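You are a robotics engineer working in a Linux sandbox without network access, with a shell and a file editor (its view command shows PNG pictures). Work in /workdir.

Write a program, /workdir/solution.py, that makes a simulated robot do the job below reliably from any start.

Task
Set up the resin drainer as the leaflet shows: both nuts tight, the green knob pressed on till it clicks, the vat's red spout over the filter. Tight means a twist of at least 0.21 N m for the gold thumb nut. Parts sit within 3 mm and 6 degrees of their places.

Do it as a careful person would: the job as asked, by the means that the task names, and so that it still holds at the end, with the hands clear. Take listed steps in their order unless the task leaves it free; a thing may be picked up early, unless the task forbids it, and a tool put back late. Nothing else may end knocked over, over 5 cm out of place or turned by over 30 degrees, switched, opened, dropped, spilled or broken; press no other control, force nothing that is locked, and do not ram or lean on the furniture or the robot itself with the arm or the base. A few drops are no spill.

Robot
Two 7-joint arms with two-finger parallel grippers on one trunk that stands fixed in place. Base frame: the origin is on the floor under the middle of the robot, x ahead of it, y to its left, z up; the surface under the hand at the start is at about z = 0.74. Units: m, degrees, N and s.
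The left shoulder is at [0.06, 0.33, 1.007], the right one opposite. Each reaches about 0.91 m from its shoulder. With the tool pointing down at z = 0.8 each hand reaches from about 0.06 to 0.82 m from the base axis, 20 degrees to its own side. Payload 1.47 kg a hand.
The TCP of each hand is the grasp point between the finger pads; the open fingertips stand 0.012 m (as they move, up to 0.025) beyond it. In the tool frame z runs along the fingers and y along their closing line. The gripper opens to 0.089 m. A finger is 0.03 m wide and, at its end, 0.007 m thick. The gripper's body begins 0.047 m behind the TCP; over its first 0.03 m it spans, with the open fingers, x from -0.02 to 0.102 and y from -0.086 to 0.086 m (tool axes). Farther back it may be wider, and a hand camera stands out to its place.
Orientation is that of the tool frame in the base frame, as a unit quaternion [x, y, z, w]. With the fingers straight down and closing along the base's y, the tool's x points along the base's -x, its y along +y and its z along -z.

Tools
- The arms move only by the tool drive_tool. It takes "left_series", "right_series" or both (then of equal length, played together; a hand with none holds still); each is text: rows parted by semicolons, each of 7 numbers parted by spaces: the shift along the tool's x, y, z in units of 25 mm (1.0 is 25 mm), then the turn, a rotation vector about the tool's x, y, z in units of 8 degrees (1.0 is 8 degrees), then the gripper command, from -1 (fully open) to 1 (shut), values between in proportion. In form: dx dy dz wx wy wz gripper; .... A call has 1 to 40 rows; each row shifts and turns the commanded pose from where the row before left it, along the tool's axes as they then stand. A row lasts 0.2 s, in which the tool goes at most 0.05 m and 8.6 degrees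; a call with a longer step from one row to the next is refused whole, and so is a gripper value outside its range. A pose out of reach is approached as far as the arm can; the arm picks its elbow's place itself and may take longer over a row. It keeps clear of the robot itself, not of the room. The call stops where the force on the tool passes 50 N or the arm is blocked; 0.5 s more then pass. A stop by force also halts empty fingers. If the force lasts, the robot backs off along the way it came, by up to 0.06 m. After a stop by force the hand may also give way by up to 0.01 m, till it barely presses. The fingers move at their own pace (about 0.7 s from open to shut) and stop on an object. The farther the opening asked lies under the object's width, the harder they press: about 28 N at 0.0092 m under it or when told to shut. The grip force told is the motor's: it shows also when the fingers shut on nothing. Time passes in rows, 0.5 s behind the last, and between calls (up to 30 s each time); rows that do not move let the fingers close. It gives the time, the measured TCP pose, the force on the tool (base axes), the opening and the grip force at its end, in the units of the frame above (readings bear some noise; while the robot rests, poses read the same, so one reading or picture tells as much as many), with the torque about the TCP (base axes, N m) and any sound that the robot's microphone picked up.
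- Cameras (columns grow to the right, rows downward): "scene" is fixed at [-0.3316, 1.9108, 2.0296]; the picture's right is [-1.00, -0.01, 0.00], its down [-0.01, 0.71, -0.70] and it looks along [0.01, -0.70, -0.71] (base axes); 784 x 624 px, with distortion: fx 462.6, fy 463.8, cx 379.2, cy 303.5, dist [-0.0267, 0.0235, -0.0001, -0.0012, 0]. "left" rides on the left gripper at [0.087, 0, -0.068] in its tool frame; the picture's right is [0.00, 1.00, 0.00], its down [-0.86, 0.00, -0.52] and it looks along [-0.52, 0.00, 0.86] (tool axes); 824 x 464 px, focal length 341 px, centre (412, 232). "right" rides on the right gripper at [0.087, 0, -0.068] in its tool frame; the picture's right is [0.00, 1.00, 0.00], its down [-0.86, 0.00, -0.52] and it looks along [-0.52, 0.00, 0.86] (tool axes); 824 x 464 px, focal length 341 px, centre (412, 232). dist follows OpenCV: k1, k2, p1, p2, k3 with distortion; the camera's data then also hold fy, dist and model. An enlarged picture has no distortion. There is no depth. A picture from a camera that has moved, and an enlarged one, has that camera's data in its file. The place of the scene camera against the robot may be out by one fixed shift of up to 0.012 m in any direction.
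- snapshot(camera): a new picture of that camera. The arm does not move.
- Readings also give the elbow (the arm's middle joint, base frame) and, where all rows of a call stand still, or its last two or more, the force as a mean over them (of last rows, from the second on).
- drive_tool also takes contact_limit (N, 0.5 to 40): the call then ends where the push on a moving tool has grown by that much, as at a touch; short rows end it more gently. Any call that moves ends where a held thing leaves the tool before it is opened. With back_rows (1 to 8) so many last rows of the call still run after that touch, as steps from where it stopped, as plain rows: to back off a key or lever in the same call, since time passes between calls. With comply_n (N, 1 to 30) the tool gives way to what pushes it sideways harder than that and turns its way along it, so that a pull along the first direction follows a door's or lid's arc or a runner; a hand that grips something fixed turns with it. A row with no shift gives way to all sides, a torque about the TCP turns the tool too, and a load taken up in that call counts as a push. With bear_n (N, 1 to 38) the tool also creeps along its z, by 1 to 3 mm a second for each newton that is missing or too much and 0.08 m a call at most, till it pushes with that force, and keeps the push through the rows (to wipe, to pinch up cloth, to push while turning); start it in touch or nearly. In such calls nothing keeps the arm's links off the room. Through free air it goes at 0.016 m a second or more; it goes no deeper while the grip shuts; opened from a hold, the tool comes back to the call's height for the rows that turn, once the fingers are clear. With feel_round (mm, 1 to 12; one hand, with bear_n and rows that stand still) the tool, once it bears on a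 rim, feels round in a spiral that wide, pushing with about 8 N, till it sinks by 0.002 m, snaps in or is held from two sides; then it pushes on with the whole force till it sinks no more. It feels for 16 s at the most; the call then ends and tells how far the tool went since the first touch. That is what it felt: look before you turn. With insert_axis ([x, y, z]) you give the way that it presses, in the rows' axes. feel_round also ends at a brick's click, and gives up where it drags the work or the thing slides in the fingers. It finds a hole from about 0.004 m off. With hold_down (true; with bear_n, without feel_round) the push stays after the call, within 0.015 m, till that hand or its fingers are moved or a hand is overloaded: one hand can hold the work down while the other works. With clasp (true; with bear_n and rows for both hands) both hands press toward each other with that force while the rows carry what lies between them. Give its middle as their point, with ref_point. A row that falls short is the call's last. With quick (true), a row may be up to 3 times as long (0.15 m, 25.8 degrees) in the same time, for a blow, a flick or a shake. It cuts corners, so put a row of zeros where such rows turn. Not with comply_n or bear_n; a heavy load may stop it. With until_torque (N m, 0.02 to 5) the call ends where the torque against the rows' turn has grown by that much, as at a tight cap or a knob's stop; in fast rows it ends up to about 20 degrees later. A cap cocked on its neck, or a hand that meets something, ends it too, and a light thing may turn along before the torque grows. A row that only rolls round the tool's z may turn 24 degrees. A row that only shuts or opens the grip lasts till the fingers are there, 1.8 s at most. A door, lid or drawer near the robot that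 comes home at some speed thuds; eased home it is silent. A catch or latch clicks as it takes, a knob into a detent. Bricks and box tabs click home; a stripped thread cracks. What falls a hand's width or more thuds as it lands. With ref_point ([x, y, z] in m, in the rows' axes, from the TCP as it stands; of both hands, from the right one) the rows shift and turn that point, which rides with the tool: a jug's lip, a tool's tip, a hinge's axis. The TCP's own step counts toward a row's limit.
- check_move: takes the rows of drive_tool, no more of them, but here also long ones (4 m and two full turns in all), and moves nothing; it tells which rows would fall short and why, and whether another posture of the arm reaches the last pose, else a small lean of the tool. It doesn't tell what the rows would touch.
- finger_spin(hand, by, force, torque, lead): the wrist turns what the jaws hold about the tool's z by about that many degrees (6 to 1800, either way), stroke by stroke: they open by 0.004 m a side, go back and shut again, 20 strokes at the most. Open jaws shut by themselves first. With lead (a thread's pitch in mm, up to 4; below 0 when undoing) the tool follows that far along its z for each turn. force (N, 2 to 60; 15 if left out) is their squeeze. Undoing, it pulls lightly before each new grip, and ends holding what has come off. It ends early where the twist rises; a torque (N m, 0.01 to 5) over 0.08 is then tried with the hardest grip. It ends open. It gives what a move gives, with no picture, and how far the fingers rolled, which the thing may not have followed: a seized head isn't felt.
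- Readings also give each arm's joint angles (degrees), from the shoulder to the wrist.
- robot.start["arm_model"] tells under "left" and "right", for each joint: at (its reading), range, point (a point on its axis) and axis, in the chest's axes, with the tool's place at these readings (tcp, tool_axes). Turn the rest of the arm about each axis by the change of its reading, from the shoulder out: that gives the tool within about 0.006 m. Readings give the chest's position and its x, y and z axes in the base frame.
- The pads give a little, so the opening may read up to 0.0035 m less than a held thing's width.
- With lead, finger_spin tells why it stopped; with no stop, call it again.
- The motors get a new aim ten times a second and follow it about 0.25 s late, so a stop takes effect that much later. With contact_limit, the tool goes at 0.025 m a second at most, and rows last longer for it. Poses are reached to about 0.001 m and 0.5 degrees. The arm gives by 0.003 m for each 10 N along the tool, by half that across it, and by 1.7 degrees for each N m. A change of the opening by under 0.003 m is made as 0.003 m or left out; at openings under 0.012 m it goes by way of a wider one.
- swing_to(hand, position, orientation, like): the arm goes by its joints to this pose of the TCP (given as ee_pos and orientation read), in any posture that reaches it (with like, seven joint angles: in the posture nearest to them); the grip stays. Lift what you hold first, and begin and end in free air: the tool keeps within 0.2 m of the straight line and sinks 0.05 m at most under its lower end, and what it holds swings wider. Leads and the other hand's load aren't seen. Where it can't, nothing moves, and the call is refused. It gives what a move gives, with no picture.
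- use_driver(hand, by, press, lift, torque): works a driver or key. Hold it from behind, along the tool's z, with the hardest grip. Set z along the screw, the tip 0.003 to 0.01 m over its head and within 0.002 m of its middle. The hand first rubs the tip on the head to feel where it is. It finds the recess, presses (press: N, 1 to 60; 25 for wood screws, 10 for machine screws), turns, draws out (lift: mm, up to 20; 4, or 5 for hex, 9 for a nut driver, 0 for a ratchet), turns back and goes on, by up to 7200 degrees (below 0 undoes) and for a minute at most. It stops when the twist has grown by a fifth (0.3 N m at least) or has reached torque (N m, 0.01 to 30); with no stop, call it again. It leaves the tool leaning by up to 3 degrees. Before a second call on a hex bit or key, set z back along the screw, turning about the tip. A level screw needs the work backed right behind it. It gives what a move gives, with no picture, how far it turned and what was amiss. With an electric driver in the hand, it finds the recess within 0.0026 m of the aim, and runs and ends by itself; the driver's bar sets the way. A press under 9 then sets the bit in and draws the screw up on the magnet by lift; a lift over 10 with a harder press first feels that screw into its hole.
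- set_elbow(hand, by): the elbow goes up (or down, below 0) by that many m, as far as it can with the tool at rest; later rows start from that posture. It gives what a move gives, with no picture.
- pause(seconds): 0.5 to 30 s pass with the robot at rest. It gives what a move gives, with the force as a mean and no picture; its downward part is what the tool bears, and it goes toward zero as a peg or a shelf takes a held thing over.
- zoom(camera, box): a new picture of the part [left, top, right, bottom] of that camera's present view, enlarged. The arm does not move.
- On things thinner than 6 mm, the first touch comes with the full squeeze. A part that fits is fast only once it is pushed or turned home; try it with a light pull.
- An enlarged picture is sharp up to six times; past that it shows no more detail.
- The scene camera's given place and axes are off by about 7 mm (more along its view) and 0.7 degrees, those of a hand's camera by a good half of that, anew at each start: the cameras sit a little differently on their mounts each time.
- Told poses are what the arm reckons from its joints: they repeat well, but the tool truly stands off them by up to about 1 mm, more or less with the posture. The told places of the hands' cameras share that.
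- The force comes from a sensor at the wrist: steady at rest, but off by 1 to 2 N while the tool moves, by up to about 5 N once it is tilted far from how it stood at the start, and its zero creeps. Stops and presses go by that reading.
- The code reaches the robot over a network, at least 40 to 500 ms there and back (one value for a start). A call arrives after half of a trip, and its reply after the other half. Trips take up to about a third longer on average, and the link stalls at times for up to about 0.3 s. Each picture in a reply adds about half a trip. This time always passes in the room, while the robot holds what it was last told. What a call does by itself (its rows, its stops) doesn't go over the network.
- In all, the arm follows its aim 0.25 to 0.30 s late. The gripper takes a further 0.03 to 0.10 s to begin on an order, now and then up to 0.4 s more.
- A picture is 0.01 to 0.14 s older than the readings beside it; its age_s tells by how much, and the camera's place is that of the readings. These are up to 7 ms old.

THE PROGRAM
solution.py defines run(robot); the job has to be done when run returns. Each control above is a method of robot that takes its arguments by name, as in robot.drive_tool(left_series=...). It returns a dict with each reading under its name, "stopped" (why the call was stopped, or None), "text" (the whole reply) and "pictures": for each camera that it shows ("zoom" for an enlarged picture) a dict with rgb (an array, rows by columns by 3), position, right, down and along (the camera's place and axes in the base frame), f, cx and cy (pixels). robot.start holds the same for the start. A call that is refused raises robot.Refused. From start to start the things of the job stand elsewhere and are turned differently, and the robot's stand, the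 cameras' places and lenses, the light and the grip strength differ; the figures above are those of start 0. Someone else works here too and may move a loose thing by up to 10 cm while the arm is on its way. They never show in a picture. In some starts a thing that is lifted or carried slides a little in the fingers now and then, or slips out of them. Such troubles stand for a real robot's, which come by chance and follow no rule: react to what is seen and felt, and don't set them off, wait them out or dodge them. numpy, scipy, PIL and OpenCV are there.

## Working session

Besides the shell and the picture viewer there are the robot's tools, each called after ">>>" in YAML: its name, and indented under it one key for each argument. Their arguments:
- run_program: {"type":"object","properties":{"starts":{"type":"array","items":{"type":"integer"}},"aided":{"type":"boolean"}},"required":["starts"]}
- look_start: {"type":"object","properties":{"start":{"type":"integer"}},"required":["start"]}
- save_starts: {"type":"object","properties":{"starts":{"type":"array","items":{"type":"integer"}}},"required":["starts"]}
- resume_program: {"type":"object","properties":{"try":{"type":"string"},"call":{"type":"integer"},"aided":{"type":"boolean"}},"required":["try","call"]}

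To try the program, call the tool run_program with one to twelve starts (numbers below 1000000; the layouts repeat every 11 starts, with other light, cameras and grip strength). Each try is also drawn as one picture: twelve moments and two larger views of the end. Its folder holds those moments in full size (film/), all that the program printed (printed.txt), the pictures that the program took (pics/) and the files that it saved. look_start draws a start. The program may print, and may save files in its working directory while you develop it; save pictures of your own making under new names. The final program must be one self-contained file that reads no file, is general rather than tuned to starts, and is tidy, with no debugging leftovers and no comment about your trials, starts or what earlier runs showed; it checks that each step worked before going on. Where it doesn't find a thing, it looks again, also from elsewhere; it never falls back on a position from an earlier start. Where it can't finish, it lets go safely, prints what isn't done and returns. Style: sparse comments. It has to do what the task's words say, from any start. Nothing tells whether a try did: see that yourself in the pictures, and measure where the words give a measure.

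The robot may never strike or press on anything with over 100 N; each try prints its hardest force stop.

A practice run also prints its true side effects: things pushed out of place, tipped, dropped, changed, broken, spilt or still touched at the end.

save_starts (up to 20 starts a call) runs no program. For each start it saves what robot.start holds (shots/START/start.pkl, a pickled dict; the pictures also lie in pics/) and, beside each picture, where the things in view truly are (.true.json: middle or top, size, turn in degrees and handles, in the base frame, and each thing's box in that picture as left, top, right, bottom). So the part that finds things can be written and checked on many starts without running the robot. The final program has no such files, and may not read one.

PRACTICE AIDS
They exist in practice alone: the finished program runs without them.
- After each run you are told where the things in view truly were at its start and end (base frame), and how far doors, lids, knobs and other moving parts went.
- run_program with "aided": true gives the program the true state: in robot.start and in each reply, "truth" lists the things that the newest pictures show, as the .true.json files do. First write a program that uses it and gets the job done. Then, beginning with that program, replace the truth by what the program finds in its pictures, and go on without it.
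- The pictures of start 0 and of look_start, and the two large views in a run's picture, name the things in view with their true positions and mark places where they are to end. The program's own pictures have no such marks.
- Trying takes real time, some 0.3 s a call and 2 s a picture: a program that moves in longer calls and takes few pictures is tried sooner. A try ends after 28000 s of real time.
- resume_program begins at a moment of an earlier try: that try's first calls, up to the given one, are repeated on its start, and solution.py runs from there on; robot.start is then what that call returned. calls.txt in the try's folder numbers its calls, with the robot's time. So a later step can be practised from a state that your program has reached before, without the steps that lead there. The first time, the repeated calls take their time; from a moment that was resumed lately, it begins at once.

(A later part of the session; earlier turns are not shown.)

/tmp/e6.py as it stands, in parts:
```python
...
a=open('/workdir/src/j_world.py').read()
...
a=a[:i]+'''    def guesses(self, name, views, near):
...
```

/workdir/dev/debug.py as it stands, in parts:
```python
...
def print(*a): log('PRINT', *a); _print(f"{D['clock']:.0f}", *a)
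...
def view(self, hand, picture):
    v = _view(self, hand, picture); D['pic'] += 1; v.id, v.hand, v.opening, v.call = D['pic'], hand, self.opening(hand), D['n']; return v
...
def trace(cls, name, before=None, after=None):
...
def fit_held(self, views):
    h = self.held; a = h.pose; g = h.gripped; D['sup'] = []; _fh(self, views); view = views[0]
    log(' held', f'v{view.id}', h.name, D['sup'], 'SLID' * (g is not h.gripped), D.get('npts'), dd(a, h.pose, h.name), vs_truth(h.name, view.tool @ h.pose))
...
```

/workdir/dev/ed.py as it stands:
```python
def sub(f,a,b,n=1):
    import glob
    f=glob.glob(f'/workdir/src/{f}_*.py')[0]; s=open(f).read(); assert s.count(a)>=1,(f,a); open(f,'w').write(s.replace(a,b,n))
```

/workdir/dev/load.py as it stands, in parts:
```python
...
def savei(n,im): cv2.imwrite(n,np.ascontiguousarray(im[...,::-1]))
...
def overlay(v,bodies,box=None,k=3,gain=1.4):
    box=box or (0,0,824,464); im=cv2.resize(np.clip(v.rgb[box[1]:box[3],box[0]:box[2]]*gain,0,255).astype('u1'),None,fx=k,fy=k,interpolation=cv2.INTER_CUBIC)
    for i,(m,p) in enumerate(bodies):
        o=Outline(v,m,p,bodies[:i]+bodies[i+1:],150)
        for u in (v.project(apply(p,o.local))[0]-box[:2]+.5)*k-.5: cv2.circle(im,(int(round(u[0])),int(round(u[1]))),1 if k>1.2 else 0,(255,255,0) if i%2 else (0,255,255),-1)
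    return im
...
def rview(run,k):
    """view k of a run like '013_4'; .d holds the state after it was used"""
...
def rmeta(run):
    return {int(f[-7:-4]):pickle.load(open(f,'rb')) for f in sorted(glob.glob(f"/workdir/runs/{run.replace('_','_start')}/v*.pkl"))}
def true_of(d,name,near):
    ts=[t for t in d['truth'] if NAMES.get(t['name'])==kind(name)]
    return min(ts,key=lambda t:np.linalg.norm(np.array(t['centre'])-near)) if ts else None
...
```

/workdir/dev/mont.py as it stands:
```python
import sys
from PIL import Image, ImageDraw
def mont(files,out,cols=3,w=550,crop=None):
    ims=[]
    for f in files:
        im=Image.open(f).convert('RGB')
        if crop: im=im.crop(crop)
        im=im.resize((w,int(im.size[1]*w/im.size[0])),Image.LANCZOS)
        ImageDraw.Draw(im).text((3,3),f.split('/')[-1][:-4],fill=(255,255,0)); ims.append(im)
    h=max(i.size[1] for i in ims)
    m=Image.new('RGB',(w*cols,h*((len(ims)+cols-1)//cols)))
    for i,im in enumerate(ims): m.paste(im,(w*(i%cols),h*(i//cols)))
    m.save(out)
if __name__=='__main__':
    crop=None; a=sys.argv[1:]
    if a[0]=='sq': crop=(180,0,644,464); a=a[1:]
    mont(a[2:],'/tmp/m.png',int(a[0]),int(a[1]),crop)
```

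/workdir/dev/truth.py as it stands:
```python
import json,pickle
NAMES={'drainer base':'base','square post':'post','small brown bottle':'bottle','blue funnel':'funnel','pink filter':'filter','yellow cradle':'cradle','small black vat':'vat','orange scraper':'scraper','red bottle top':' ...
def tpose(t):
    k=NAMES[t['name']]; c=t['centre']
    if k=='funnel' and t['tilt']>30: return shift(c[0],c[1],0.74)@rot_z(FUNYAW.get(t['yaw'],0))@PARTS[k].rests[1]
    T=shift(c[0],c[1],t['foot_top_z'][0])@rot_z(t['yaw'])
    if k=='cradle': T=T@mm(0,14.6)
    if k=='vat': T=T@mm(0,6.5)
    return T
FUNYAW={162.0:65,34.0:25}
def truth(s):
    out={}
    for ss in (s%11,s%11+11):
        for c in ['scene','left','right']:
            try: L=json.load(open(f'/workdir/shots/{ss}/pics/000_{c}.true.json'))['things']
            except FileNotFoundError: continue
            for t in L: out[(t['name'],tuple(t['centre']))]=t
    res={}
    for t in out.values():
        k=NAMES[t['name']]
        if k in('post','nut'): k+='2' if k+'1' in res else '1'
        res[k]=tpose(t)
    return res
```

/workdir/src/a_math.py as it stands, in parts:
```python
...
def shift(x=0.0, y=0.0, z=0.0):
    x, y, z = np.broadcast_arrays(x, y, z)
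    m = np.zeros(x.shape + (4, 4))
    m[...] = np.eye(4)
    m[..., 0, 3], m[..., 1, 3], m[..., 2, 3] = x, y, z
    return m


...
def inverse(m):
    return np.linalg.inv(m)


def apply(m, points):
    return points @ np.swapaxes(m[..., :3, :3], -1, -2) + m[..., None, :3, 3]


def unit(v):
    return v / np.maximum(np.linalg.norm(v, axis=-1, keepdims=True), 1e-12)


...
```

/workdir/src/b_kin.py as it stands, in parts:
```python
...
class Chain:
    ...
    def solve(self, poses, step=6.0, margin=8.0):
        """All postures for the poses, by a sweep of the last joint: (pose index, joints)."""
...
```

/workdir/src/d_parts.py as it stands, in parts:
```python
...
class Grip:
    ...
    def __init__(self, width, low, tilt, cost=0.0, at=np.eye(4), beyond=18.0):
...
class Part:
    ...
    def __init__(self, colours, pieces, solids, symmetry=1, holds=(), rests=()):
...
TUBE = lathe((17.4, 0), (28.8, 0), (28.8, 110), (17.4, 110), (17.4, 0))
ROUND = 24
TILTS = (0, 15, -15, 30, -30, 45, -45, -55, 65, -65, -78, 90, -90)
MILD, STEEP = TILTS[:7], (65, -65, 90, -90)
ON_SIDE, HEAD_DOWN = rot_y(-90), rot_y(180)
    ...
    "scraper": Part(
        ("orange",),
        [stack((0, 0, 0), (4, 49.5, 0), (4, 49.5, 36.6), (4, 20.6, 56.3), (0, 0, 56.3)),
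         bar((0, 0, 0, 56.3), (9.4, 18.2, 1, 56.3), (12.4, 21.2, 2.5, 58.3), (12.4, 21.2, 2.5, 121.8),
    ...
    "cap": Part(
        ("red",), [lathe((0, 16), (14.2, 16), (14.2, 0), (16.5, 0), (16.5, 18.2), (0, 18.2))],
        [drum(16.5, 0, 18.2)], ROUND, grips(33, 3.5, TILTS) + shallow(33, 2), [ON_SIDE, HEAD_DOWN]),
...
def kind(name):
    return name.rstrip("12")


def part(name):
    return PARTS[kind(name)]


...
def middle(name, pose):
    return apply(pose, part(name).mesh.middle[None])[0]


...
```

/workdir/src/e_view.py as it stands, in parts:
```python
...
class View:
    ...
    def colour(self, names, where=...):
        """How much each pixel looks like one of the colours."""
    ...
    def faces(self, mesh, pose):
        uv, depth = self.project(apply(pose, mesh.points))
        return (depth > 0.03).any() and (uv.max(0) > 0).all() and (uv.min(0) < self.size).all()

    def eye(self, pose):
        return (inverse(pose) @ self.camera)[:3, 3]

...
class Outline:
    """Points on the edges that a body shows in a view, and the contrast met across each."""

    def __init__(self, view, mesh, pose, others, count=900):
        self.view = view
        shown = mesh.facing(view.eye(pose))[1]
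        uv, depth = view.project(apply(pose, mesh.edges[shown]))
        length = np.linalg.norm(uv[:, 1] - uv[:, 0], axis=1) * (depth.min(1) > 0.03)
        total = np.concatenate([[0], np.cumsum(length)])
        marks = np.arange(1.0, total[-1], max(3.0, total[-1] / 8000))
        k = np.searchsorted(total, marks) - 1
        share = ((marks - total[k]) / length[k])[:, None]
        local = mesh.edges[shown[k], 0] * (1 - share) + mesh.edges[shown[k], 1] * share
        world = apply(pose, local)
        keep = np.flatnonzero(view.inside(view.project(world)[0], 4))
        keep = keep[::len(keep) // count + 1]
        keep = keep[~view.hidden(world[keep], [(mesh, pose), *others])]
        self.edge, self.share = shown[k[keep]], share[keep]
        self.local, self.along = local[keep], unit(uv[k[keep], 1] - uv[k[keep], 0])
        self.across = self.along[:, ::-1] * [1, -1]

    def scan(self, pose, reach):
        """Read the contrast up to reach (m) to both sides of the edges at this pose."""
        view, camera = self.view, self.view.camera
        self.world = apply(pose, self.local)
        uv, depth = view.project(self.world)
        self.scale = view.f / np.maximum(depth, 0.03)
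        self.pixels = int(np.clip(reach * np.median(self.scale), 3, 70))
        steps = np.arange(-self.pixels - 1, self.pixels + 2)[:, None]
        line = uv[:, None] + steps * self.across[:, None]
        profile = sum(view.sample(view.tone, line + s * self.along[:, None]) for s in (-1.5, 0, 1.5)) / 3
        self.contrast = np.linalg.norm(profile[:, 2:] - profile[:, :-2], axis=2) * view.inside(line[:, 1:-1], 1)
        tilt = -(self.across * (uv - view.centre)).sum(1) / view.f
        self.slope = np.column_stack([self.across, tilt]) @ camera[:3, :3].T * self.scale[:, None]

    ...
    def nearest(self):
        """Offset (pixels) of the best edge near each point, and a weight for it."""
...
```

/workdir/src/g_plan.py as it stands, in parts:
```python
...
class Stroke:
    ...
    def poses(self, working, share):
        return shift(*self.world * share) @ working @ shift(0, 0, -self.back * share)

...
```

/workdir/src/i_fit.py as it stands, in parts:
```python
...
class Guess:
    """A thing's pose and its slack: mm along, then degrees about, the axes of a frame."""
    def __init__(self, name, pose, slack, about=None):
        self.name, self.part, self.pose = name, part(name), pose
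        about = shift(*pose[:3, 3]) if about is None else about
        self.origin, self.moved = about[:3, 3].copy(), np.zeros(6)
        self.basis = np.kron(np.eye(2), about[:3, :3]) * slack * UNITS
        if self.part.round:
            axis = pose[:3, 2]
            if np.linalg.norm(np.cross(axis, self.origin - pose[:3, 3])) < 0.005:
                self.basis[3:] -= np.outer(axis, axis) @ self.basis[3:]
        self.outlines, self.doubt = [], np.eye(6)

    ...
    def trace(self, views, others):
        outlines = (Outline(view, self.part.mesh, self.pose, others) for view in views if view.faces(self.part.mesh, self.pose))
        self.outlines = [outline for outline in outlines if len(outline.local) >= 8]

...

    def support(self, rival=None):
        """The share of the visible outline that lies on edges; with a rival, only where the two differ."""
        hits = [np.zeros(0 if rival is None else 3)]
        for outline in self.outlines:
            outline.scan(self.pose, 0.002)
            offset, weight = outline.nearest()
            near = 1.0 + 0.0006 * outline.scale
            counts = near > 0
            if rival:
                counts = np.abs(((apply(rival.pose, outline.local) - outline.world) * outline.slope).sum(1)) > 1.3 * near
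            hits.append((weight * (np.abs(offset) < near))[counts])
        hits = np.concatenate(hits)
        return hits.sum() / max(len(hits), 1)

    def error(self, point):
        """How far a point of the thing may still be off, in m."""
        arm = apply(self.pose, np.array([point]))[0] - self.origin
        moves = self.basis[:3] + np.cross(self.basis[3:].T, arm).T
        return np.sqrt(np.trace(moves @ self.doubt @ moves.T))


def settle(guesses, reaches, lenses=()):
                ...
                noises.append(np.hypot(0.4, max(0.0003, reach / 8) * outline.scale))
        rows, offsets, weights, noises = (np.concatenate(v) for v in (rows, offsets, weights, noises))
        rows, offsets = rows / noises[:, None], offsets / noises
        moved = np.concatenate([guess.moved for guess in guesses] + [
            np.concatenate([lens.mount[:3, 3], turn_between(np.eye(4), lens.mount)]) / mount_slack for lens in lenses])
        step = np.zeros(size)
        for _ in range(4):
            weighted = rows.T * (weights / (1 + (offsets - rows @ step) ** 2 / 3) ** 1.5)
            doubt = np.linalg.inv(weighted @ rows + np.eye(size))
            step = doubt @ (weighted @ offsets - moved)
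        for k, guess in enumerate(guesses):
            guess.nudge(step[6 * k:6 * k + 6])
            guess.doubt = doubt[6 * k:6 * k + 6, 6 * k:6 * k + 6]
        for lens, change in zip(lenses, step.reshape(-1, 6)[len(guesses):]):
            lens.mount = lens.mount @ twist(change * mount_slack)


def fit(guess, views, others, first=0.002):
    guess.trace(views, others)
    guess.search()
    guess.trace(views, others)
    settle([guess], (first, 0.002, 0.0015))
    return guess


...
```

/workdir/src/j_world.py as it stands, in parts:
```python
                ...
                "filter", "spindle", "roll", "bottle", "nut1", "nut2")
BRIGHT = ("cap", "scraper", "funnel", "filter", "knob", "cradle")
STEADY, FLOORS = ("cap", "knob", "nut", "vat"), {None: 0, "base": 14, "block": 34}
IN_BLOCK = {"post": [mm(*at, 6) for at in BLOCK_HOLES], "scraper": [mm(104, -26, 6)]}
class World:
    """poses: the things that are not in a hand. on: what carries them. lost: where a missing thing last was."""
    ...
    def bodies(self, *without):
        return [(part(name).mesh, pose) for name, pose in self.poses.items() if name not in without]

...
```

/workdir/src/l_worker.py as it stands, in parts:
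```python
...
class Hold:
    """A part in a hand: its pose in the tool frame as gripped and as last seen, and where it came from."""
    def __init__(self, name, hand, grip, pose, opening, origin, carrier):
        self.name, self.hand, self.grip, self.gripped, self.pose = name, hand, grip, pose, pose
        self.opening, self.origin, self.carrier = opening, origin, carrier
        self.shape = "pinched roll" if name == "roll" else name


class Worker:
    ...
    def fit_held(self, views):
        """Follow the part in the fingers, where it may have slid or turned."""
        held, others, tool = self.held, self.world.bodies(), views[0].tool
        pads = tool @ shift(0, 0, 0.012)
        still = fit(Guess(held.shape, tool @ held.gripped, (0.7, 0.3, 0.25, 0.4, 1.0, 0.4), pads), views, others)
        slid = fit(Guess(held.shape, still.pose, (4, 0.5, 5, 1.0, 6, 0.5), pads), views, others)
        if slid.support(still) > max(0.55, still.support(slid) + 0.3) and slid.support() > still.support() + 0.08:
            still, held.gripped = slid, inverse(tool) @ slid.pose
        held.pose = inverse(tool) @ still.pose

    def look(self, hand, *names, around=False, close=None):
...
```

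```bash
cd /workdir; cat > /tmp/a.py <<'E'
exec(open('/workdir/dev/load.py').read())
import collections
R=pickle.load(open('/tmp/sl0.pkl','rb'))+pickle.load(open('/tmp/sl1.pkl','rb'))
def err(r,c): return np.linalg.norm((c['pose']-r['true'])[:3,3])*1000
def hit(c,tol=1): return c['h'][:,1]*(np.abs(c['h'][:,0])<tol)
def sup(c): return hit(c).sum()/max(len(c['h']),1)
def run(score,margin,verbose=False):
    S=collections.defaultdict(lambda:[0,0,0,0,0]); bad=[]
    for r in R:
        for s0,st in r['still'].items():
            cands=[c for s,c in r['slid'].items() if s0+1<s<s0+45]
            b=max(cands,key=score); ch=b if score(b)>score(st)+margin else st
            e=err(r,ch); x=S[kind(r['name'])]
            if s0==0: x[0]+=1; x[1]+=(ch is b and e>3)
            else:
                x[2]+=1; x[3]+=e>4; x[4]+=min(err(r,c) for c in cands)>4
            if e>4 and (s0 or ch is b): bad.append((r['run'],r['k'],r['name'],r['tilt'],s0,round(e),round(sup(st),2),round(sup(b),2),round(sup(r['still'][0]),2)))
    T=np.sum(list(S.values()),0); print('false',T[1],'/',T[0],'missed',T[3],'/',T[2],'nocand',T[4],{k:(v[1],v[3],v[2]) for k,v in S.items() if v[1] or v[3]})
    return bad
if __name__=='__main__':
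    for m in (0.03,0.06,0.1): print('sup',m,end=' '); run(sup,m)
    for b in (0.5,0.65,0.8):
        for m in (4,10): print('ev',b,m,end=' '); run(lambda c:(hit(c)-b).sum(),m)
    for m in (0.04,0.08): print('tight',m,end=' '); run(lambda c:(c['h'][:,1]*np.exp(-2*c['h'][:,0]**2)).sum()/max(len(c['h']),1),m)
    for m in (0.04,0.08): print('strong',m,end=' '); run(lambda c:(np.clip(c['h'][:,3]/1.5,0,1)**.5*np.exp(-2*c['h'][:,0]**2)).sum()/max(len(c['h']),1),m)
    for m in (0.04,0.08): print('tight+tint',m,end=' '); run(lambda c:(c['h'][:,1]*np.exp(-2*c['h'][:,0]**2)).sum()/max(len(c['h']),1)+0.3*c['tint'][0],m)
E
python3 /tmp/a.py
```

```text
sup 0.03 false 5 / 240 missed 74 / 1200 nocand 12 {'post': (np.int64(3), np.int64(52), 180), 'scraper': (np.int64(1), np.int64(6), 130), 'bottle': (0, np.int64(4), 90), 'spindle': (np.int64(0), np.int64(6), 125), 'knob': (np.int64(0), np.int64(5), 90), 'nut': (np.int64(1), np.int64(1), 120)}
sup 0.06 false 1 / 240 missed 97 / 1200 nocand 12 {'post': (np.int64(1), np.int64(68), 180), 'scraper': (np.int64(0), np.int64(6), 130), 'bottle': (0, np.int64(6), 90), 'spindle': (0, np.int64(10), 125), 'knob': (np.int64(0), np.int64(6), 90), 'nut': (0, np.int64(1), 120)}
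sup 0.1 false 1 / 240 missed 157 / 1200 nocand 12 {'post': (np.int64(1), np.int64(102), 180), 'scraper': (0, np.int64(9), 130), 'bottle': (0, np.int64(10), 90), 'spindle': (0, np.int64(25), 125), 'roll': (0, np.int64(1), 90), 'knob': (0, np.int64(8), 90), 'nut': (0, np.int64(2), 120)}
ev 0.5 4 false 3 / 240 missed 46 / 1200 nocand 12 {'post': (np.int64(2), np.int64(27), 180), 'scraper': (np.int64(1), np.int64(6), 130), 'bottle': (np.int64(0), np.int64(4), 90), 'spindle': (np.int64(0), np.int64(4), 125), 'knob': (np.int64(0), np.int64(5), 90)}
ev 0.5 10 false 1 / 240 missed 57 / 1200 nocand 12 {'post': (np.int64(1), np.int64(32), 180), 'scraper': (0, np.int64(10), 130), 'bottle': (0, np.int64(4), 90), 'spindle': (0, np.int64(4), 125), 'knob': (np.int64(0), np.int64(6), 90), 'nut': (0, np.int64(1), 120)}
ev 0.65 4 false 3 / 240 missed 53 / 1200 nocand 12 {'post': (np.int64(2), np.int64(33), 180), 'scraper': (np.int64(1), np.int64(6), 130), 'bottle': (np.int64(0), np.int64(5), 90), 'spindle': (np.int64(0), np.int64(4), 125), 'knob': (np.int64(0), np.int64(5), 90)}
ev 0.65 10 false 1 / 240 missed 67 / 1200 nocand 12 {'post': (np.int64(1), np.int64(40), 180), 'scraper': (0, np.int64(9), 130), 'bottle': (0, np.int64(7), 90), 'spindle': (0, np.int64(4), 125), 'knob': (np.int64(0), np.int64(6), 90), 'nut': (0, np.int64(1), 120)}
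ev 0.8 4 false 6 / 240 missed 69 / 1200 nocand 12 {'post': (np.int64(3), np.int64(44), 180), 'scraper': (np.int64(1), np.int64(6), 130), 'bottle': (np.int64(0), np.int64(10), 90), 'spindle': (np.int64(0), np.int64(4), 125), 'knob': (np.int64(2), np.int64(5), 90)}
ev 0.8 10 false 1 / 240 missed 88 / 1200 nocand 12 {'post': (np.int64(1), np.int64(55), 180), 'scraper': (0, np.int64(9), 130), 'bottle': (0, np.int64(11), 90), 'spindle': (np.int64(0), np.int64(7), 125), 'knob': (np.int64(0), np.int64(5), 90), 'nut': (0, np.int64(1), 120)}
tight 0.04 false 2 / 240 missed 78 / 1200 nocand 12 {'post': (np.int64(1), np.int64(64), 180), 'scraper': (np.int64(1), np.int64(5), 130), 'bottle': (0, np.int64(4), 90), 'spindle': (np.int64(0), np.int64(3), 125), 'knob': (np.int64(0), np.int64(1), 90), 'nut': (0, np.int64(1), 120)}
tight 0.08 false 0 / 240 missed 118 / 1200 nocand 12 {'post': (0, np.int64(83), 180), 'scraper': (0, np.int64(7), 130), 'bottle': (0, np.int64(5), 90), 'spindle': (0, np.int64(16), 125), 'roll': (np.int64(0), np.int64(4), 90), 'knob': (0, np.int64(2), 90), 'nut': (0, np.int64(1), 120)}
strong 0.04 false 3 / 240 missed 109 / 1200 nocand 12 {'post': (np.int64(1), np.int64(81), 180), 'scraper': (np.int64(1), np.int64(6), 130), 'bottle': (0, np.int64(7), 90), 'spindle': (np.int64(0), np.int64(11), 125), 'roll': (np.int64(0), np.int64(2), 90), 'knob': (np.int64(0), np.int64(1), 90), 'nut': (np.int64(1), np.int64(1), 120)}
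strong 0.08 false 1 / 240 missed 144 / 1200 nocand 12 {'post': (0, np.int64(102), 180), 'scraper': (0, np.int64(8), 130), 'bottle': (0, np.int64(8), 90), 'spindle': (0, np.int64(18), 125), 'roll': (np.int64(0), np.int64(5), 90), 'knob': (0, np.int64(2), 90), 'nut': (np.int64(1), np.int64(1), 120)}
tight+tint 0.04 false 2 / 240 missed 69 / 1200 nocand 12 {'post': (np.int64(1), np.int64(59), 180), 'scraper': (np.int64(1), np.int64(5), 130), 'bottle': (0, np.int64(4), 90), 'knob': (np.int64(0), np.int64(1), 90)}
tight+tint 0.08 false 0 / 240 missed 110 / 1200 nocand 12 {'post': (0, np.int64(82), 180), 'scraper': (0, np.int64(8), 130), 'bottle': (0, np.int64(4), 90), 'spindle': (0, np.int64(11), 125), 'roll': (np.int64(0), np.int64(3), 90), 'knob': (0, np.int64(2), 90)}
```

```bash
cd /workdir; cat > /tmp/b.py <<'E'
exec(open('/tmp/a.py').read().split("if __name__")[0])
for b in (0.2,0.3,0.4):
  for m in (5,8):
    print(b,m,end=' '); bad=run(lambda c:(c['h'][:,1]*np.exp(-1.5*c['h'][:,0]**2)-b).sum(),m)
bad=run(lambda c:(c['h'][:,1]*np.exp(-1.5*c['h'][:,0]**2)-0.3).sum(),6)
G=collections.defaultdict(list)
for x in bad: G[x[:4]].append(x[4:6])
for k,v in G.items(): print(k,v)
E
python3 /tmp/b.py | sed 's/np.int64//g'
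```

```text
0.2 5 false 5 / 240 missed 44 / 1200 nocand 12 {'post': ((2), (22), 180), 'scraper': ((2), (13), 130), 'bottle': ((1), (5), 90), 'knob': ((0), (4), 90)}
0.2 8 false 1 / 240 missed 48 / 1200 nocand 12 {'post': ((1), (25), 180), 'scraper': (0, (14), 130), 'bottle': ((0), (5), 90), 'knob': ((0), (4), 90)}
0.3 5 false 3 / 240 missed 45 / 1200 nocand 12 {'post': ((2), (24), 180), 'scraper': ((1), (13), 130), 'bottle': ((0), (6), 90), 'knob': ((0), (2), 90)}
0.3 8 false 2 / 240 missed 49 / 1200 nocand 12 {'post': ((2), (26), 180), 'scraper': (0, (14), 130), 'bottle': ((0), (7), 90), 'knob': ((0), (2), 90)}
0.4 5 false 3 / 240 missed 39 / 1200 nocand 12 {'post': ((2), (24), 180), 'scraper': ((1), (6), 130), 'bottle': ((0), (7), 90), 'knob': ((0), (2), 90)}
0.4 8 false 1 / 240 missed 43 / 1200 nocand 12 {'post': ((1), (26), 180), 'scraper': (0, (8), 130), 'bottle': ((0), (7), 90), 'knob': ((0), (2), 90)}
false 3 / 240 missed 45 / 1200 nocand 12 {'post': ((2), (24), 180), 'scraper': ((1), (13), 130), 'bottle': ((0), (6), 90), 'knob': ((0), (2), 90)}
('024_11', 42, 'bottle', 0) [(-30, 30)]
('024_11', 43, 'bottle', 0) [(-6, 7), (-10, 7), (-16, 7), (-22, 7), (-30, 7)]
('024_12', 30, 'scraper', 0) [(-6, 8), (-10, 4), (-16, 4), (-22, 4), (-30, 4)]
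('024_12', 33, 'scraper', 0) [(-6, 8)]
('024_13', 22, 'scraper', 0) [(-6, 7)]
('024_13', 23, 'scraper', 0) [(-6, 8)]
('024_13', 79, 'knob', -45) [(-6, 6), (-10, 10)]
('024_13', 89, 'post1', -15) [(-6, 5), (-10, 5), (-16, 5), (-22, 5), (-30, 5)]
('024_15', 22, 'scraper', 0) [(-6, 12), (-10, 12), (-16, 12), (-22, 12), (-30, 12)]
('024_15', 93, 'post2', 0) [(0, 5), (-6, 5), (-10, 5), (-16, 5), (-22, 5), (-30, 5)]
('024_15', 94, 'post2', 0) [(-6, 5), (-10, 5), (-16, 5), (-22, 5), (-30, 5)]
('024_16', 106, 'post2', -15) [(-6, 6)]
('024_16', 115, 'post2', 15) [(-6, 6)]
('024_17', 93, 'post2', -15) [(-6, 8)]
('024_17', 100, 'post2', 15) [(-6, 7)]
('024_19', 92, 'post1', 0) [(-6, 7), (-10, 7), (-16, 7), (-22, 7), (-30, 7)]
('024_19', 104, 'post2', -15) [(0, 4)]
```

```bash
cd /workdir; cat > /tmp/c.py <<'E'
exec(open('/tmp/a.py').read().split("if __name__")[0])
sc=lambda c:(c['h'][:,1]*np.exp(-1.5*c['h'][:,0]**2)-0.4).sum()
rows=[]
for key in [('024_15',22),('024_19',92),('024_11',43),('024_15',93)]:
    r=[r for r in R if (r['run'],r['k'])==key][0]; v=rview(*key); m=part(r['name']).mesh
    b=max(r['slid'].values(),key=sc); print(key,[(round((c['pose']-r['true'])[2,3]*1000,1),round(sc(c))) for c in r['slid'].values()],round(sc(r['still'][0])))
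    rows.append(np.vstack([overlay(v,[(m,p)],(332,130,492,464),2.4,1.7) for p in (r['true'],)]));rows.append(overlay(v,[(m,b['pose'])],(332,130,492,464),2.4,1.7))
savei('/tmp/m.png',np.vstack([np.hstack(rows[:4]),np.hstack(rows[4:])]))
E
python3 /tmp/c.py | sed 's/np.float64//g'
```

```text
('024_15', 22) [((22.5), 8), ((16.1), 13), ((8.3), 25), ((0.7), 44), ((-1.9), 37), ((-11.6), 41), ((-19.9), 29), ((-24.9), 27), ((-32.7), 25), ((-39.9), 22), ((-46.1), 21)] 41
('024_19', 92) [((25.9), 48), ((21.1), 53), ((11.9), 38), ((4.4), 39), ((-0.3), 50), ((-6.8), 60), ((-15.3), 43), ((-21.4), 26), ((-28.4), 9), ((-34.2), 6), ((-44.0), -2)] 101
('024_11', 43) [((28.3), 32), ((20.4), 30), ((15.2), 4), ((0.4), 37), ((-6.9), 38), ((-7.6), 36), ((-16.8), -48), ((-25.8), -52), ((-32.0), -53), ((-40.6), -31), ((-42.1), -29)] 52
('024_15', 93) [((23.8), 52), ((15.8), 51), ((8.4), 42), ((-1.4), 84), ((-2.7), 87), ((-10.8), 38), ((-16.9), 22), ((-23.8), 23), ((-31.0), 10), ((-38.3), 4), ((-45.6), -3)] 79
```

View /tmp/m.png

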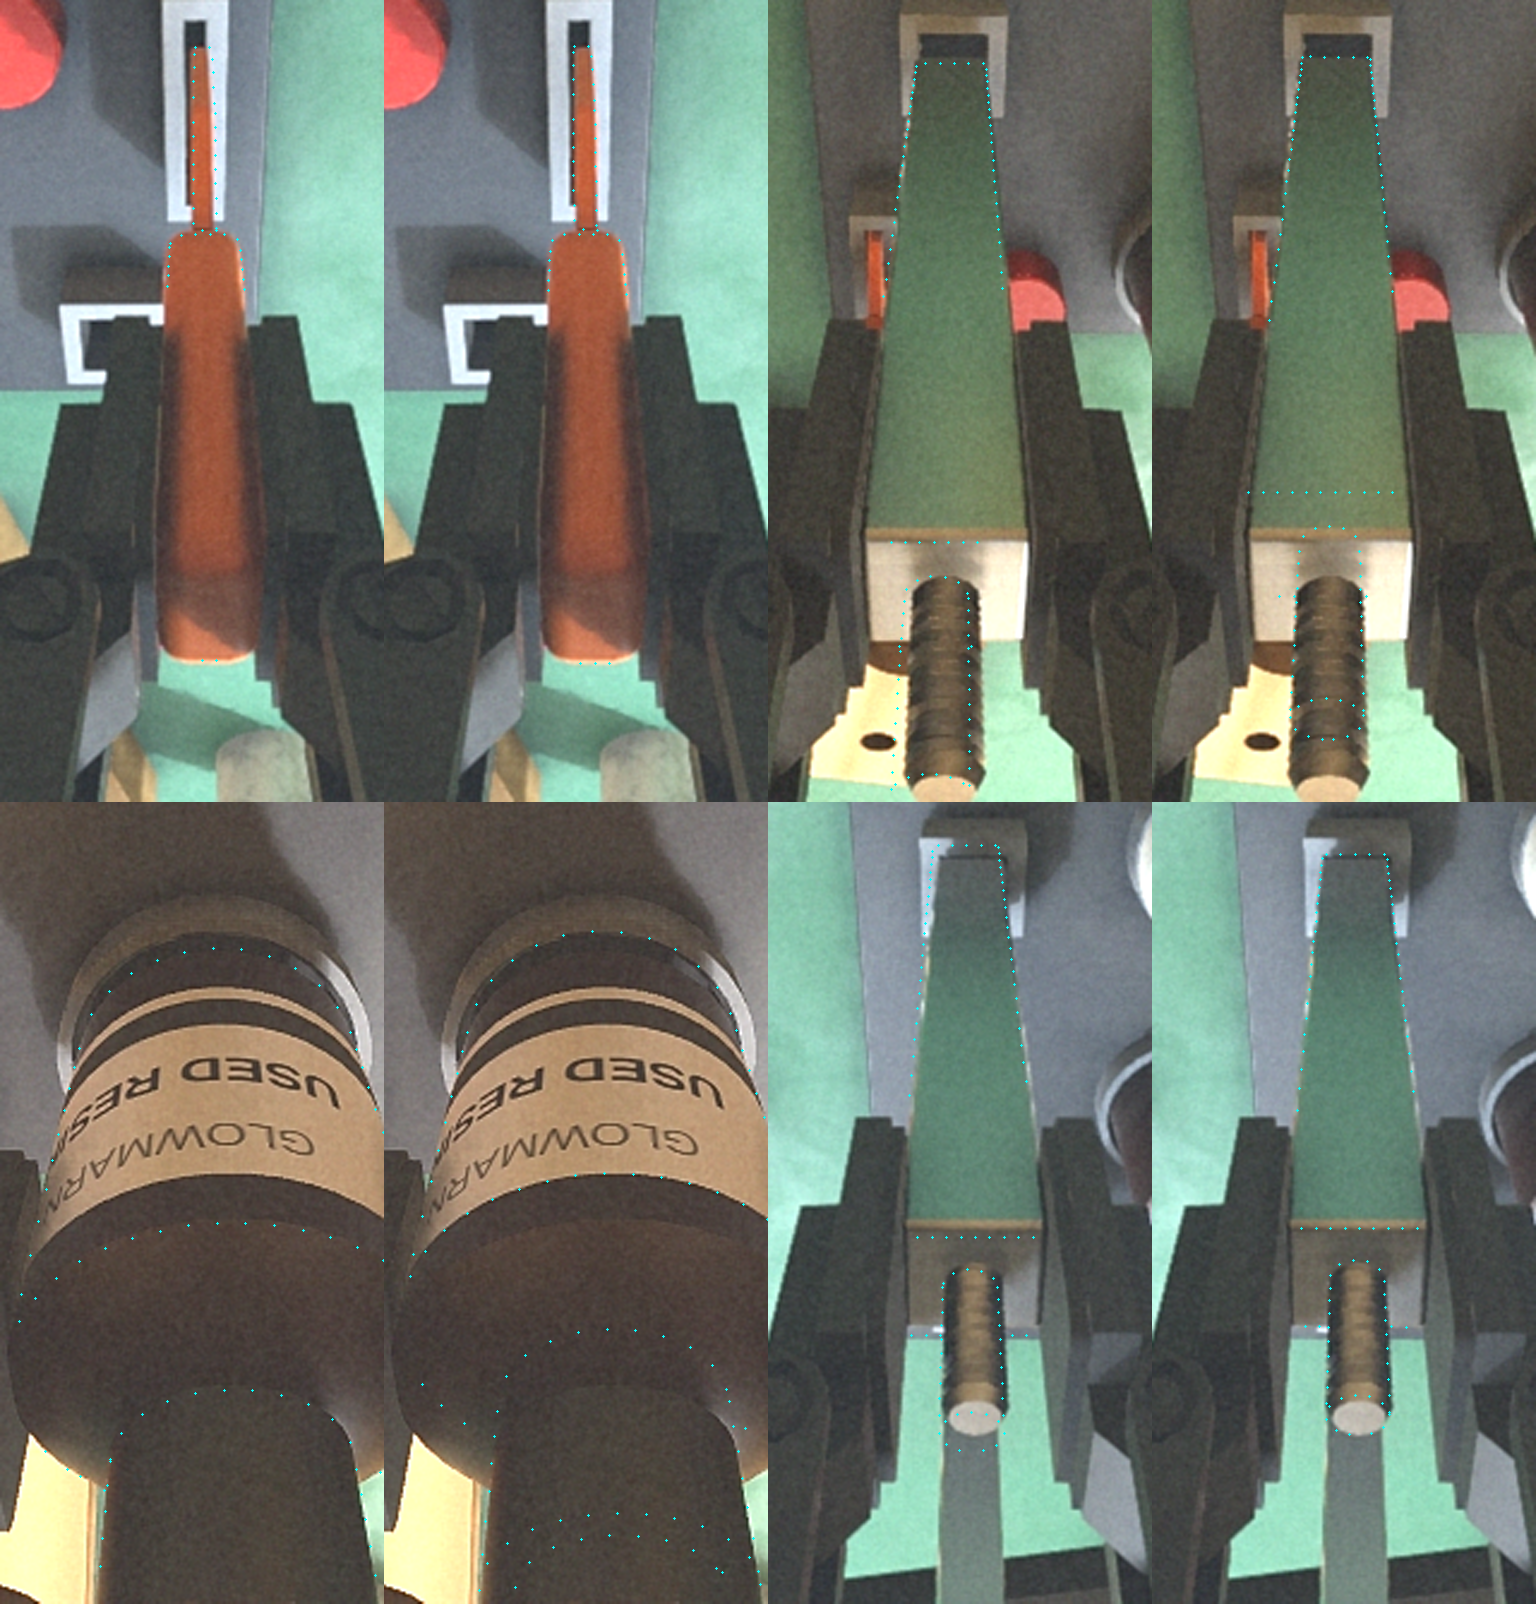

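```bash
cd /workdir; python3 - <<'E'
exec(open('dev/ed.py').read())
sub('e','''    def __init__(self, view, mesh, pose, others, count=900):
        self.view = view
''','''    def __init__(self, view, mesh, pose, others, count=900, colours=()):
        self.view, self.colours = view, colours
''')
sub('e','''        self.edge, self.share = shown[k[keep]], share[keep]
''','')
sub('e','''        tilt = -(self.across''','''        if self.colours and len(line):
            where = np.clip(line[:, 1:-1] + 0.5, 0, view.size - 1).astype(int)
            own = cv2.dilate(view.colour(self.colours, (where[..., 1], where[..., 0])), np.ones((1, 5), np.uint8))
            self.contrast *= np.clip(1 + own - np.median(own.max(1)), 0.02, 1)
        tilt = -(self.across''')
sub('e','''"""Points on the edges that a body shows in a view, and the contrast met across each."""''','''"""Points on the edges that a body shows in a view, and the contrast met across each.

    With colours, an edge counts only if one of them lies beside it."""''')
sub('i','''        outlines = (Outline(view, self.part.mesh, self.pose, others) for view in views if view.faces(self.part.mesh, self.pose))
''','''        mesh, colours = self.part.mesh, self.part.colours * (self.name in BRIGHT)
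        outlines = (Outline(view, mesh, self.pose, others, colours=colours) for view in views if view.faces(mesh, self.pose))
''')
sub('j','''BRIGHT = ("cap", "scraper", "funnel", "filter", "knob", "cradle")
''','')
sub('d','''ROUND = 24
''','''ROUND = 24
BRIGHT = ("cap", "scraper", "funnel", "filter", "knob", "cradle")
''')
sub('d','''("red",), [lathe''','''("red", "pink"), [lathe''')
sub('d','''        ("orange",),
''','''        ("orange", "red"),
''')
sub('i','''    def error(self, point):
        """How far a point of the thing may still be off, in m."""
        arm = apply(self.pose, np.array([point]))[0] - self.origin
        moves = self.basis[:3] + np.cross(self.basis[3:].T, arm).T
        return np.sqrt(np.trace(moves @ self.doubt @ moves.T))
''','''    def evidence(self):
        """Outline points that lie on edges, less those that don't: for choosing between poses."""
        return (self.hits() - 0.4).sum()
''')
sub('i','''    def support(self, rival=None):
        """The share of the visible outline that lies on edges; with a rival, only where the two differ."""
        hits = [np.zeros(0 if rival is None else 3)]
        for outline in self.outlines:
            outline.scan(self.pose, 0.002)
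            offset, weight = outline.nearest()
            near = 1.0 + 0.0006 * outline.scale
            counts = near > 0
            if rival:
                counts = np.abs(((apply(rival.pose, outline.local) - outline.world) * outline.slope).sum(1)) > 1.3 * near
            hits.append((weight * (np.abs(offset) < near))[counts])
        hits = np.concatenate(hits)
        return hits.sum() / max(len(hits), 1)
''','''    def edges(self):
        """For each outline point: how far off the nearest edge lies (1 is the tolerance), and its weight."""
        found = [np.zeros((2, 0))]
        for outline in self.outlines:
            outline.scan(self.pose, 0.002)
            offset, weight = outline.nearest()
            found.append([np.abs(offset) / (1.0 + 0.0006 * outline.scale), weight])
        return np.hstack(found)

    def support(self):
        """The share of the visible outline that lies on edges."""
        off, weight = self.edges()
        return weight[off < 1].sum() / max(len(off), 1)
''')
sub('i','''        return (self.hits() - 0.4).sum()''','''        off, weight = self.edges()
        return (weight * np.exp(-1.5 * off ** 2) - 0.4).sum()''')
sub('i','''self.outlines, self.doubt = [], np.eye(6)''','self.outlines = []')
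sub('i','''            doubt = np.linalg.inv(weighted @ rows + np.eye(size))
            step = doubt @ (weighted @ offsets - moved)
''','''            step = np.linalg.solve(weighted @ rows + np.eye(size), weighted @ offsets - moved)
''')
sub('i','''            guess.doubt = doubt[6 * k:6 * k + 6, 6 * k:6 * k + 6]
''','')
sub('l','''        """Follow the part in the fingers, where it may have slid or turned."""
        held, others, tool = self.held, self.world.bodies(), views[0].tool
        pads = tool @ shift(0, 0, 0.012)
        still = fit(Guess(held.shape, tool @ held.gripped, (0.7, 0.3, 0.25, 0.4, 1.0, 0.4), pads), views, others)
        slid = fit(Guess(held.shape, still.pose, (4, 0.5, 5, 1.0, 6, 0.5), pads), views, others)
        if slid.support(still) > max(0.55, still.support(slid) + 0.3) and slid.support() > still.support() + 0.08:
            still, held.gripped = slid, inverse(tool) @ slid.pose
        held.pose = inverse(tool) @ still.pose
''','''        """Follow the part in the fingers, where it may have slid down or turned."""
        held, others, tool = self.held, self.world.bodies(), views[0].tool
        pads, snug = tool @ shift(0, 0, 0.012), (0.7, 0.3, 0.25, 0.4, 1.0, 0.4)

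        def fitted(pose, slack=snug, seen=views[:1]):
            return fit(Guess(held.shape, tool @ pose, slack, pads), seen, others)

        down = unit(-tool[2, :3] * [1, 0, 1])
        ways = [down] if down @ held.down > 0.98 else [down, unit(down + held.down), held.down]
        slides = [fitted(shift(*way * drop) @ held.pose, (0.8, 0.2, 0.8, 0.2, 0.7, 0.2))
                  for way in ways for drop in np.arange(0.003, 0.048, 0.0025)]
        slid = max(slides + [fitted(held.pose, (3, 0.5, 3, 1.0, 6, 0.5))], key=Guess.evidence)
        stays = max(fitted(held.pose), fitted(held.gripped), key=Guess.evidence)
        if slid.evidence() > stays.evidence() + 7 + 0.08 * abs(stays.evidence()):
            held.gripped = inverse(tool) @ slid.pose
        held.pose, held.down = inverse(tool) @ fitted(held.gripped, seen=views).pose, down
''')
sub('l','''        self.shape = "pinched roll"''','''        self.down = unit(-(origin @ inverse(pose))[2, :3] * [1, 0, 1])
        self.shape = "pinched roll"''')
E
cat > dev/t_held.py <<'E'
exec(open('/workdir/dev/load.py').read())
import copy, collections
np.set_printoptions(precision=1)
if '-nc' in sys.argv: BRIGHT=()
rng=np.random.default_rng(1)
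def moved(v,tool):
    w=copy.copy(v); c=tool@inverse(v.tool); w.told=c@v.told; w.tool=tool; w.screens=[(m,c@p) for m,p in v.screens]; w.arm=v.arm[:0]; return w
R=collections.defaultdict(lambda: dict(n=0,false=[],jump=[],rec=[],bad=[]))
only=[a for a in sys.argv[1:] if a[0].isalpha()]
for run in [a for a in sys.argv[1:] if a[0].isdigit()]:
    h=None; M=rmeta(run)
    for k,d in M.items():
        if not d['held']: h=None; continue
        n,p,g=d['held']
        if d['f']>360 or only and kind(n) not in only or (run=='024_18' and k>111): continue
        t=true_of(d,n,d['tool'][:3,3])
        if h is None or h.name!=n: h=Hold(n,d['hand'],None,d['gripped'],d['opening'],d['tool']@d['gripped'],None); cnt=0; prev=None
        cnt+=1
        c=t and apply(inverse(d['tool']),np.array([t['centre']]))[0]
        real=t is not None and np.linalg.norm(c-middle(n,h.pose))>0.008
        if cnt>5 and not real: continue
        v=rview(run,k); views=[v]
        if k+1 in M and M[k+1]['f']>360: views.append(rview(run,k+1))
        w=Worker.__new__(Worker); w.world=World(); w.world.poses=d['poses']
        before=copy.copy(h); w.held=h; w.fit_held(views); r=R[kind(n)]; r['n']+=1
        e=(middle(n,h.pose)-c)*1000 if t else np.zeros(3)
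        if h.gripped is not before.gripped or real: r['false'].append((run,k,'REAL' if real else '',((h.pose-before.pose)[:3,3]*1000).round().astype(int).tolist(),e.round().astype(int).tolist()))
        elif cnt>2: r['jump'].append(np.linalg.norm((h.pose-before.pose)[:3,3])*1000)
        if cnt in (2,3) and not real and '-q' not in sys.argv:
            for i in range(2):
                s=rng.uniform(0.005,0.032); w.held=b=copy.copy(before); sl=shift(*-b.down*s); b.pose=sl@b.pose; b.gripped=sl@b.gripped; w.fit_held(views)
                e=np.linalg.norm((b.pose-h.pose)[:3,3])*1000; r['rec'].append(e)
                if e>3: r['bad'].append((run[4:],k,round(s*1000),round(e)))
for n,r in R.items():
    print(f"{n:8s} n {r['n']:3d} jump {np.percentile(r['jump'] or [0],[50,90,100])} left {np.percentile(r['rec'] or [0],[50,90,100])} {len(r['bad'])}/{len(r['rec'])} {r['bad']}\n    slid {r['false']}")
E
(OMP_NUM_THREADS=1 python3 dev/t_held.py 024_{11..21} -nc -q cap scraper funnel filter knob cradle > /tmp/nc.txt &); OMP_NUM_THREADS=1 python3 dev/t_held.py 024_{11..21} | sed "s/'//g; s/024_//g"; cat /tmp/nc.txt | sed "s/'//g; s/024_//g"
```

```text
funnel   n  30 jump [0.6 1.8 4.6] left [0.5 1.3 4.7] 2/38 [(18, 48, 7, 5), (18, 48, 6, 5)]
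    slid [(18, 46, , [-4, -1, 2], [-1, 3, 1]), (20, 46, , [-3, 2, -3], [-2, 1, 1])]
post     n  74 jump [1.7 3.4 6.7] left [0.9 3.5 6.2] 15/82 [(11, 108, 28, 3), (16, 14, 18, 5), (16, 115, 9, 5), (16, 115, 24, 5), (17, 85, 30, 3), (17, 92, 8, 5), (17, 92, 8, 5), (17, 100, 22, 3), (17, 101, 6, 6), (19, 104, 20, 3), (19, 104, 17, 3), (20, 92, 12, 5), (20, 92, 16, 3), (21, 110, 13, 6), (21, 111, 15, 3)]
    slid [(13, 71, , [2, 2, 1], [0, 0, -1]), (15, 90, REAL, [-2, 2, 20], [0, 0, 1]), (16, 13, , [-1, 0, 6], [-3, -1, 5]), (16, 14, , [0, 1, -5], [-1, -1, 1]), (19, 91, , [1, 0, 0], [-1, 1, 1]), (21, 102, , [-5, -1, 5], [0, 0, 0]), (21, 111, , [-6, 0, 3], [-3, -1, 3])]
cap      n  33 jump [0.4 0.8 1.3] left [0.6 1.6 2.3] 0/44 []
    slid []
scraper  n  41 jump [0.6 1.  2.2] left [0.6 2.1 5.4] 2/48 [(16, 29, 5, 5), (16, 29, 13, 3)]
    slid [(12, 30, REAL, [5, -1, 26], [2, 0, -3]), (12, 66, REAL, [3, 2, 0], [1, -6, -3]), (21, 22, , [-1, 1, 3], [-1, 0, -1])]
bottle   n  28 jump [0.7 3.5 3.8] left [ 0.2  0.5 29.3] 3/36 [(11, 42, 26, 29), (11, 43, 13, 7), (11, 43, 17, 7)]
    slid []
spindle  n  32 jump [0.7 1.7 2. ] left [0.4 0.9 1.3] 0/38 []
    slid [(21, 46, REAL, [-10, 1, 16], [-1, 0, 1])]
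roll     n  29 jump [0.5 0.7 0.8] left [0.2 1.9 6.6] 2/36 [(13, 54, 14, 7), (13, 56, 10, 6)]
    slid [(19, 59, , [1, 0, 2], [0, -1, 1])]
filter   n  28 jump [0.4 1.4 2.2] left [0.5 0.9 1.1] 0/36 []
    slid []
knob     n  29 jump [0.5 0.7 0.7] left [ 0.3  5.8 12.9] 5/36 [(13, 79, 23, 13), (13, 79, 17, 13), (18, 77, 7, 8), (20, 73, 16, 8), (20, 75, 13, 4)]
    slid [(11, 84, , [1, 0, -2], [1, 0, -1]), (13, 77, , [2, 0, -1], [3, 0, -1]), (18, 76, , [3, -1, -2], [2, -2, -1]), (20, 72, , [-1, 1, 0], [-1, 1, 1])]
cradle   n  28 jump [0.4 0.6 0.7] left [0.1 0.5 0.9] 0/34 []
    slid [(20, 100, , [-1, -1, -1], [-1, 0, -1])]
nut      n  48 jump [0.5 0.9 1.3] left [1.  2.  8.4] 2/60 [(17, 134, 7, 6), (17, 134, 31, 8)]
    slid []
vat      n  16 jump [0.3 1.1 1.4] left [0.4 0.5 0.8] 0/20 []
    slid [(11, 169, , [0, 1, -2], [0, 0, -1]), (21, 178, , [0, 1, 5], [-1, 1, 1])]
funnel   n  30 jump [0.6 1.4 1.5] left [0. 0. 0.] 0/0 []
    slid [(18, 46, , [-5, -3, 2], [-2, 2, 1]), (20, 46, , [-2, 1, -3], [-2, 1, 1])]
cap      n  33 jump [0.4 0.9 1.3] left [0. 0. 0.] 0/0 []
    slid []
scraper  n  40 jump [0.8 3.5 3.7] left [0. 0. 0.] 0/0 []
    slid [(12, 30, REAL, [4, -1, 27], [2, 0, -3]), (21, 22, , [-2, 1, 2], [-1, 0, -1])]
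filter   n  28 jump [0.5 1.4 2.2] left [0. 0. 0.] 0/0 []
    slid []
knob     n  29 jump [0.4 0.7 0.7] left [0. 0. 0.] 0/0 []
    slid [(11, 84, , [2, 0, -2], [2, 0, -2]), (13, 77, , [2, 0, -1], [3, 0, -1]), (18, 76, , [3, -1, -2], [2, -2, -1])]
cradle   n  28 jump [0.4 0.7 0.7] left [0. 0. 0.] 0/0 []
    slid []/workdir/src/e_view.py:112: RuntimeWarning: divide by zero encountered in divide
  surface = 1 / (w[:, i, j].T / z[~flat][j]).sum(1)
```

```bash
cd /workdir; python3 - <<'E'
s=open('dev/t_held.py').read()
s=s.replace("R=collections","""EV=[]; _ev=Guess.evidence
def ev(self): r=_ev(self); EV.append(round(r)); return r
Guess.evidence=ev
R=collections""",1)
s=s.replace("e.round().astype(int).tolist()))","e.round().astype(int).tolist(),'was',((middle(n,before.pose)-c)*1000).round().astype(int).tolist() if t else '',EV[-3:-1]))")
s=s.replace("if cnt>5 and not real","if cnt>(9 if '-q' in sys.argv else 5) and not real")
s=s.replace("\\n    slid {r['false']}\")","\"+''.join(f'\\n     {x}' for x in r['false']))")
open('dev/t_held.py','w').write(s)
E
OMP_NUM_THREADS=1 python3 dev/t_held.py 024_{11..21} -q 2>/dev/null | sed "s/'//g; s/024_//g" | grep -v " n "; python3 dev/mont.py sq 4 400 runs/024_start13/v077*.jpg runs/024_start18/v076*.jpg runs/024_start16/v013*.jpg runs/024_start21/v111*.jpg
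```

```text
     (18, 46, , [-4, -1, 2], [-1, 3, 1], was, [2, 3, -2], [150, 78])
     (20, 46, , [-3, 2, -3], [-2, 1, 1], was, [-1, -1, 5], [117, -4])
     (13, 71, , [2, 2, 1], [0, 0, -1], was, [-2, -1, -2], [100, 72])
     (15, 90, REAL, [-2, 2, 20], [0, 0, 1], was, [1, -1, -19], [64, 44])
     (16, 13, , [-1, 0, 6], [-3, -1, 5], was, [-1, -2, 0], [49, 29])
     (16, 14, , [0, 1, -5], [-1, -1, 1], was, [-3, -2, 4], [47, 36])
     (19, 91, , [1, 0, 0], [-1, 1, 1], was, [-1, 0, 1], [102, 54])
     (21, 102, , [-5, -1, 5], [0, 0, 0], was, [3, 0, -5], [87, 53])
     (21, 111, , [-6, 0, 3], [-3, -1, 3], was, [3, -1, -1], [62, 37])
     (12, 30, REAL, [5, -1, 26], [2, 0, -3], was, [-2, 1, -29], [35, 11])
     (12, 53, REAL, [31, 4, -5], [10, -2, -7], was, [-6, -4, -3], [7, -5])
     (12, 54, REAL, [-15, 7, 5], [1, 1, -2], was, [10, -2, -6], [43, 9])
     (21, 22, , [-1, 1, 3], [-1, 0, -1], was, [0, 0, -3], [56, 36])
     (21, 46, REAL, [-10, 1, 16], [-1, 0, 1], was, [9, 0, -16], [81, -41])
     (19, 59, , [1, 0, 2], [0, -1, 1], was, [0, -1, 0], [147, 114])
     (11, 84, , [1, 0, -2], [1, 0, -1], was, [0, -1, 1], [20, 7])
     (13, 77, , [2, 0, -1], [3, 0, -1], was, [2, -1, 0], [60, 46])
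     (18, 76, , [3, -1, -2], [2, -2, -1], was, [0, -1, 1], [47, 33])
     (20, 72, , [-1, 1, 0], [-1, 1, 1], was, [-1, 0, 0], [6, -2])
     (20, 100, , [-1, -1, -1], [-1, 0, -1], was, [0, 2, -1], [144, 124])
     (11, 169, , [0, 1, -2], [0, 0, -1], was, [-1, -1, 0], [122, 105])
     (21, 178, , [0, 1, 5], [-1, 1, 1], was, [-2, -1, -4], [167, 22])
```

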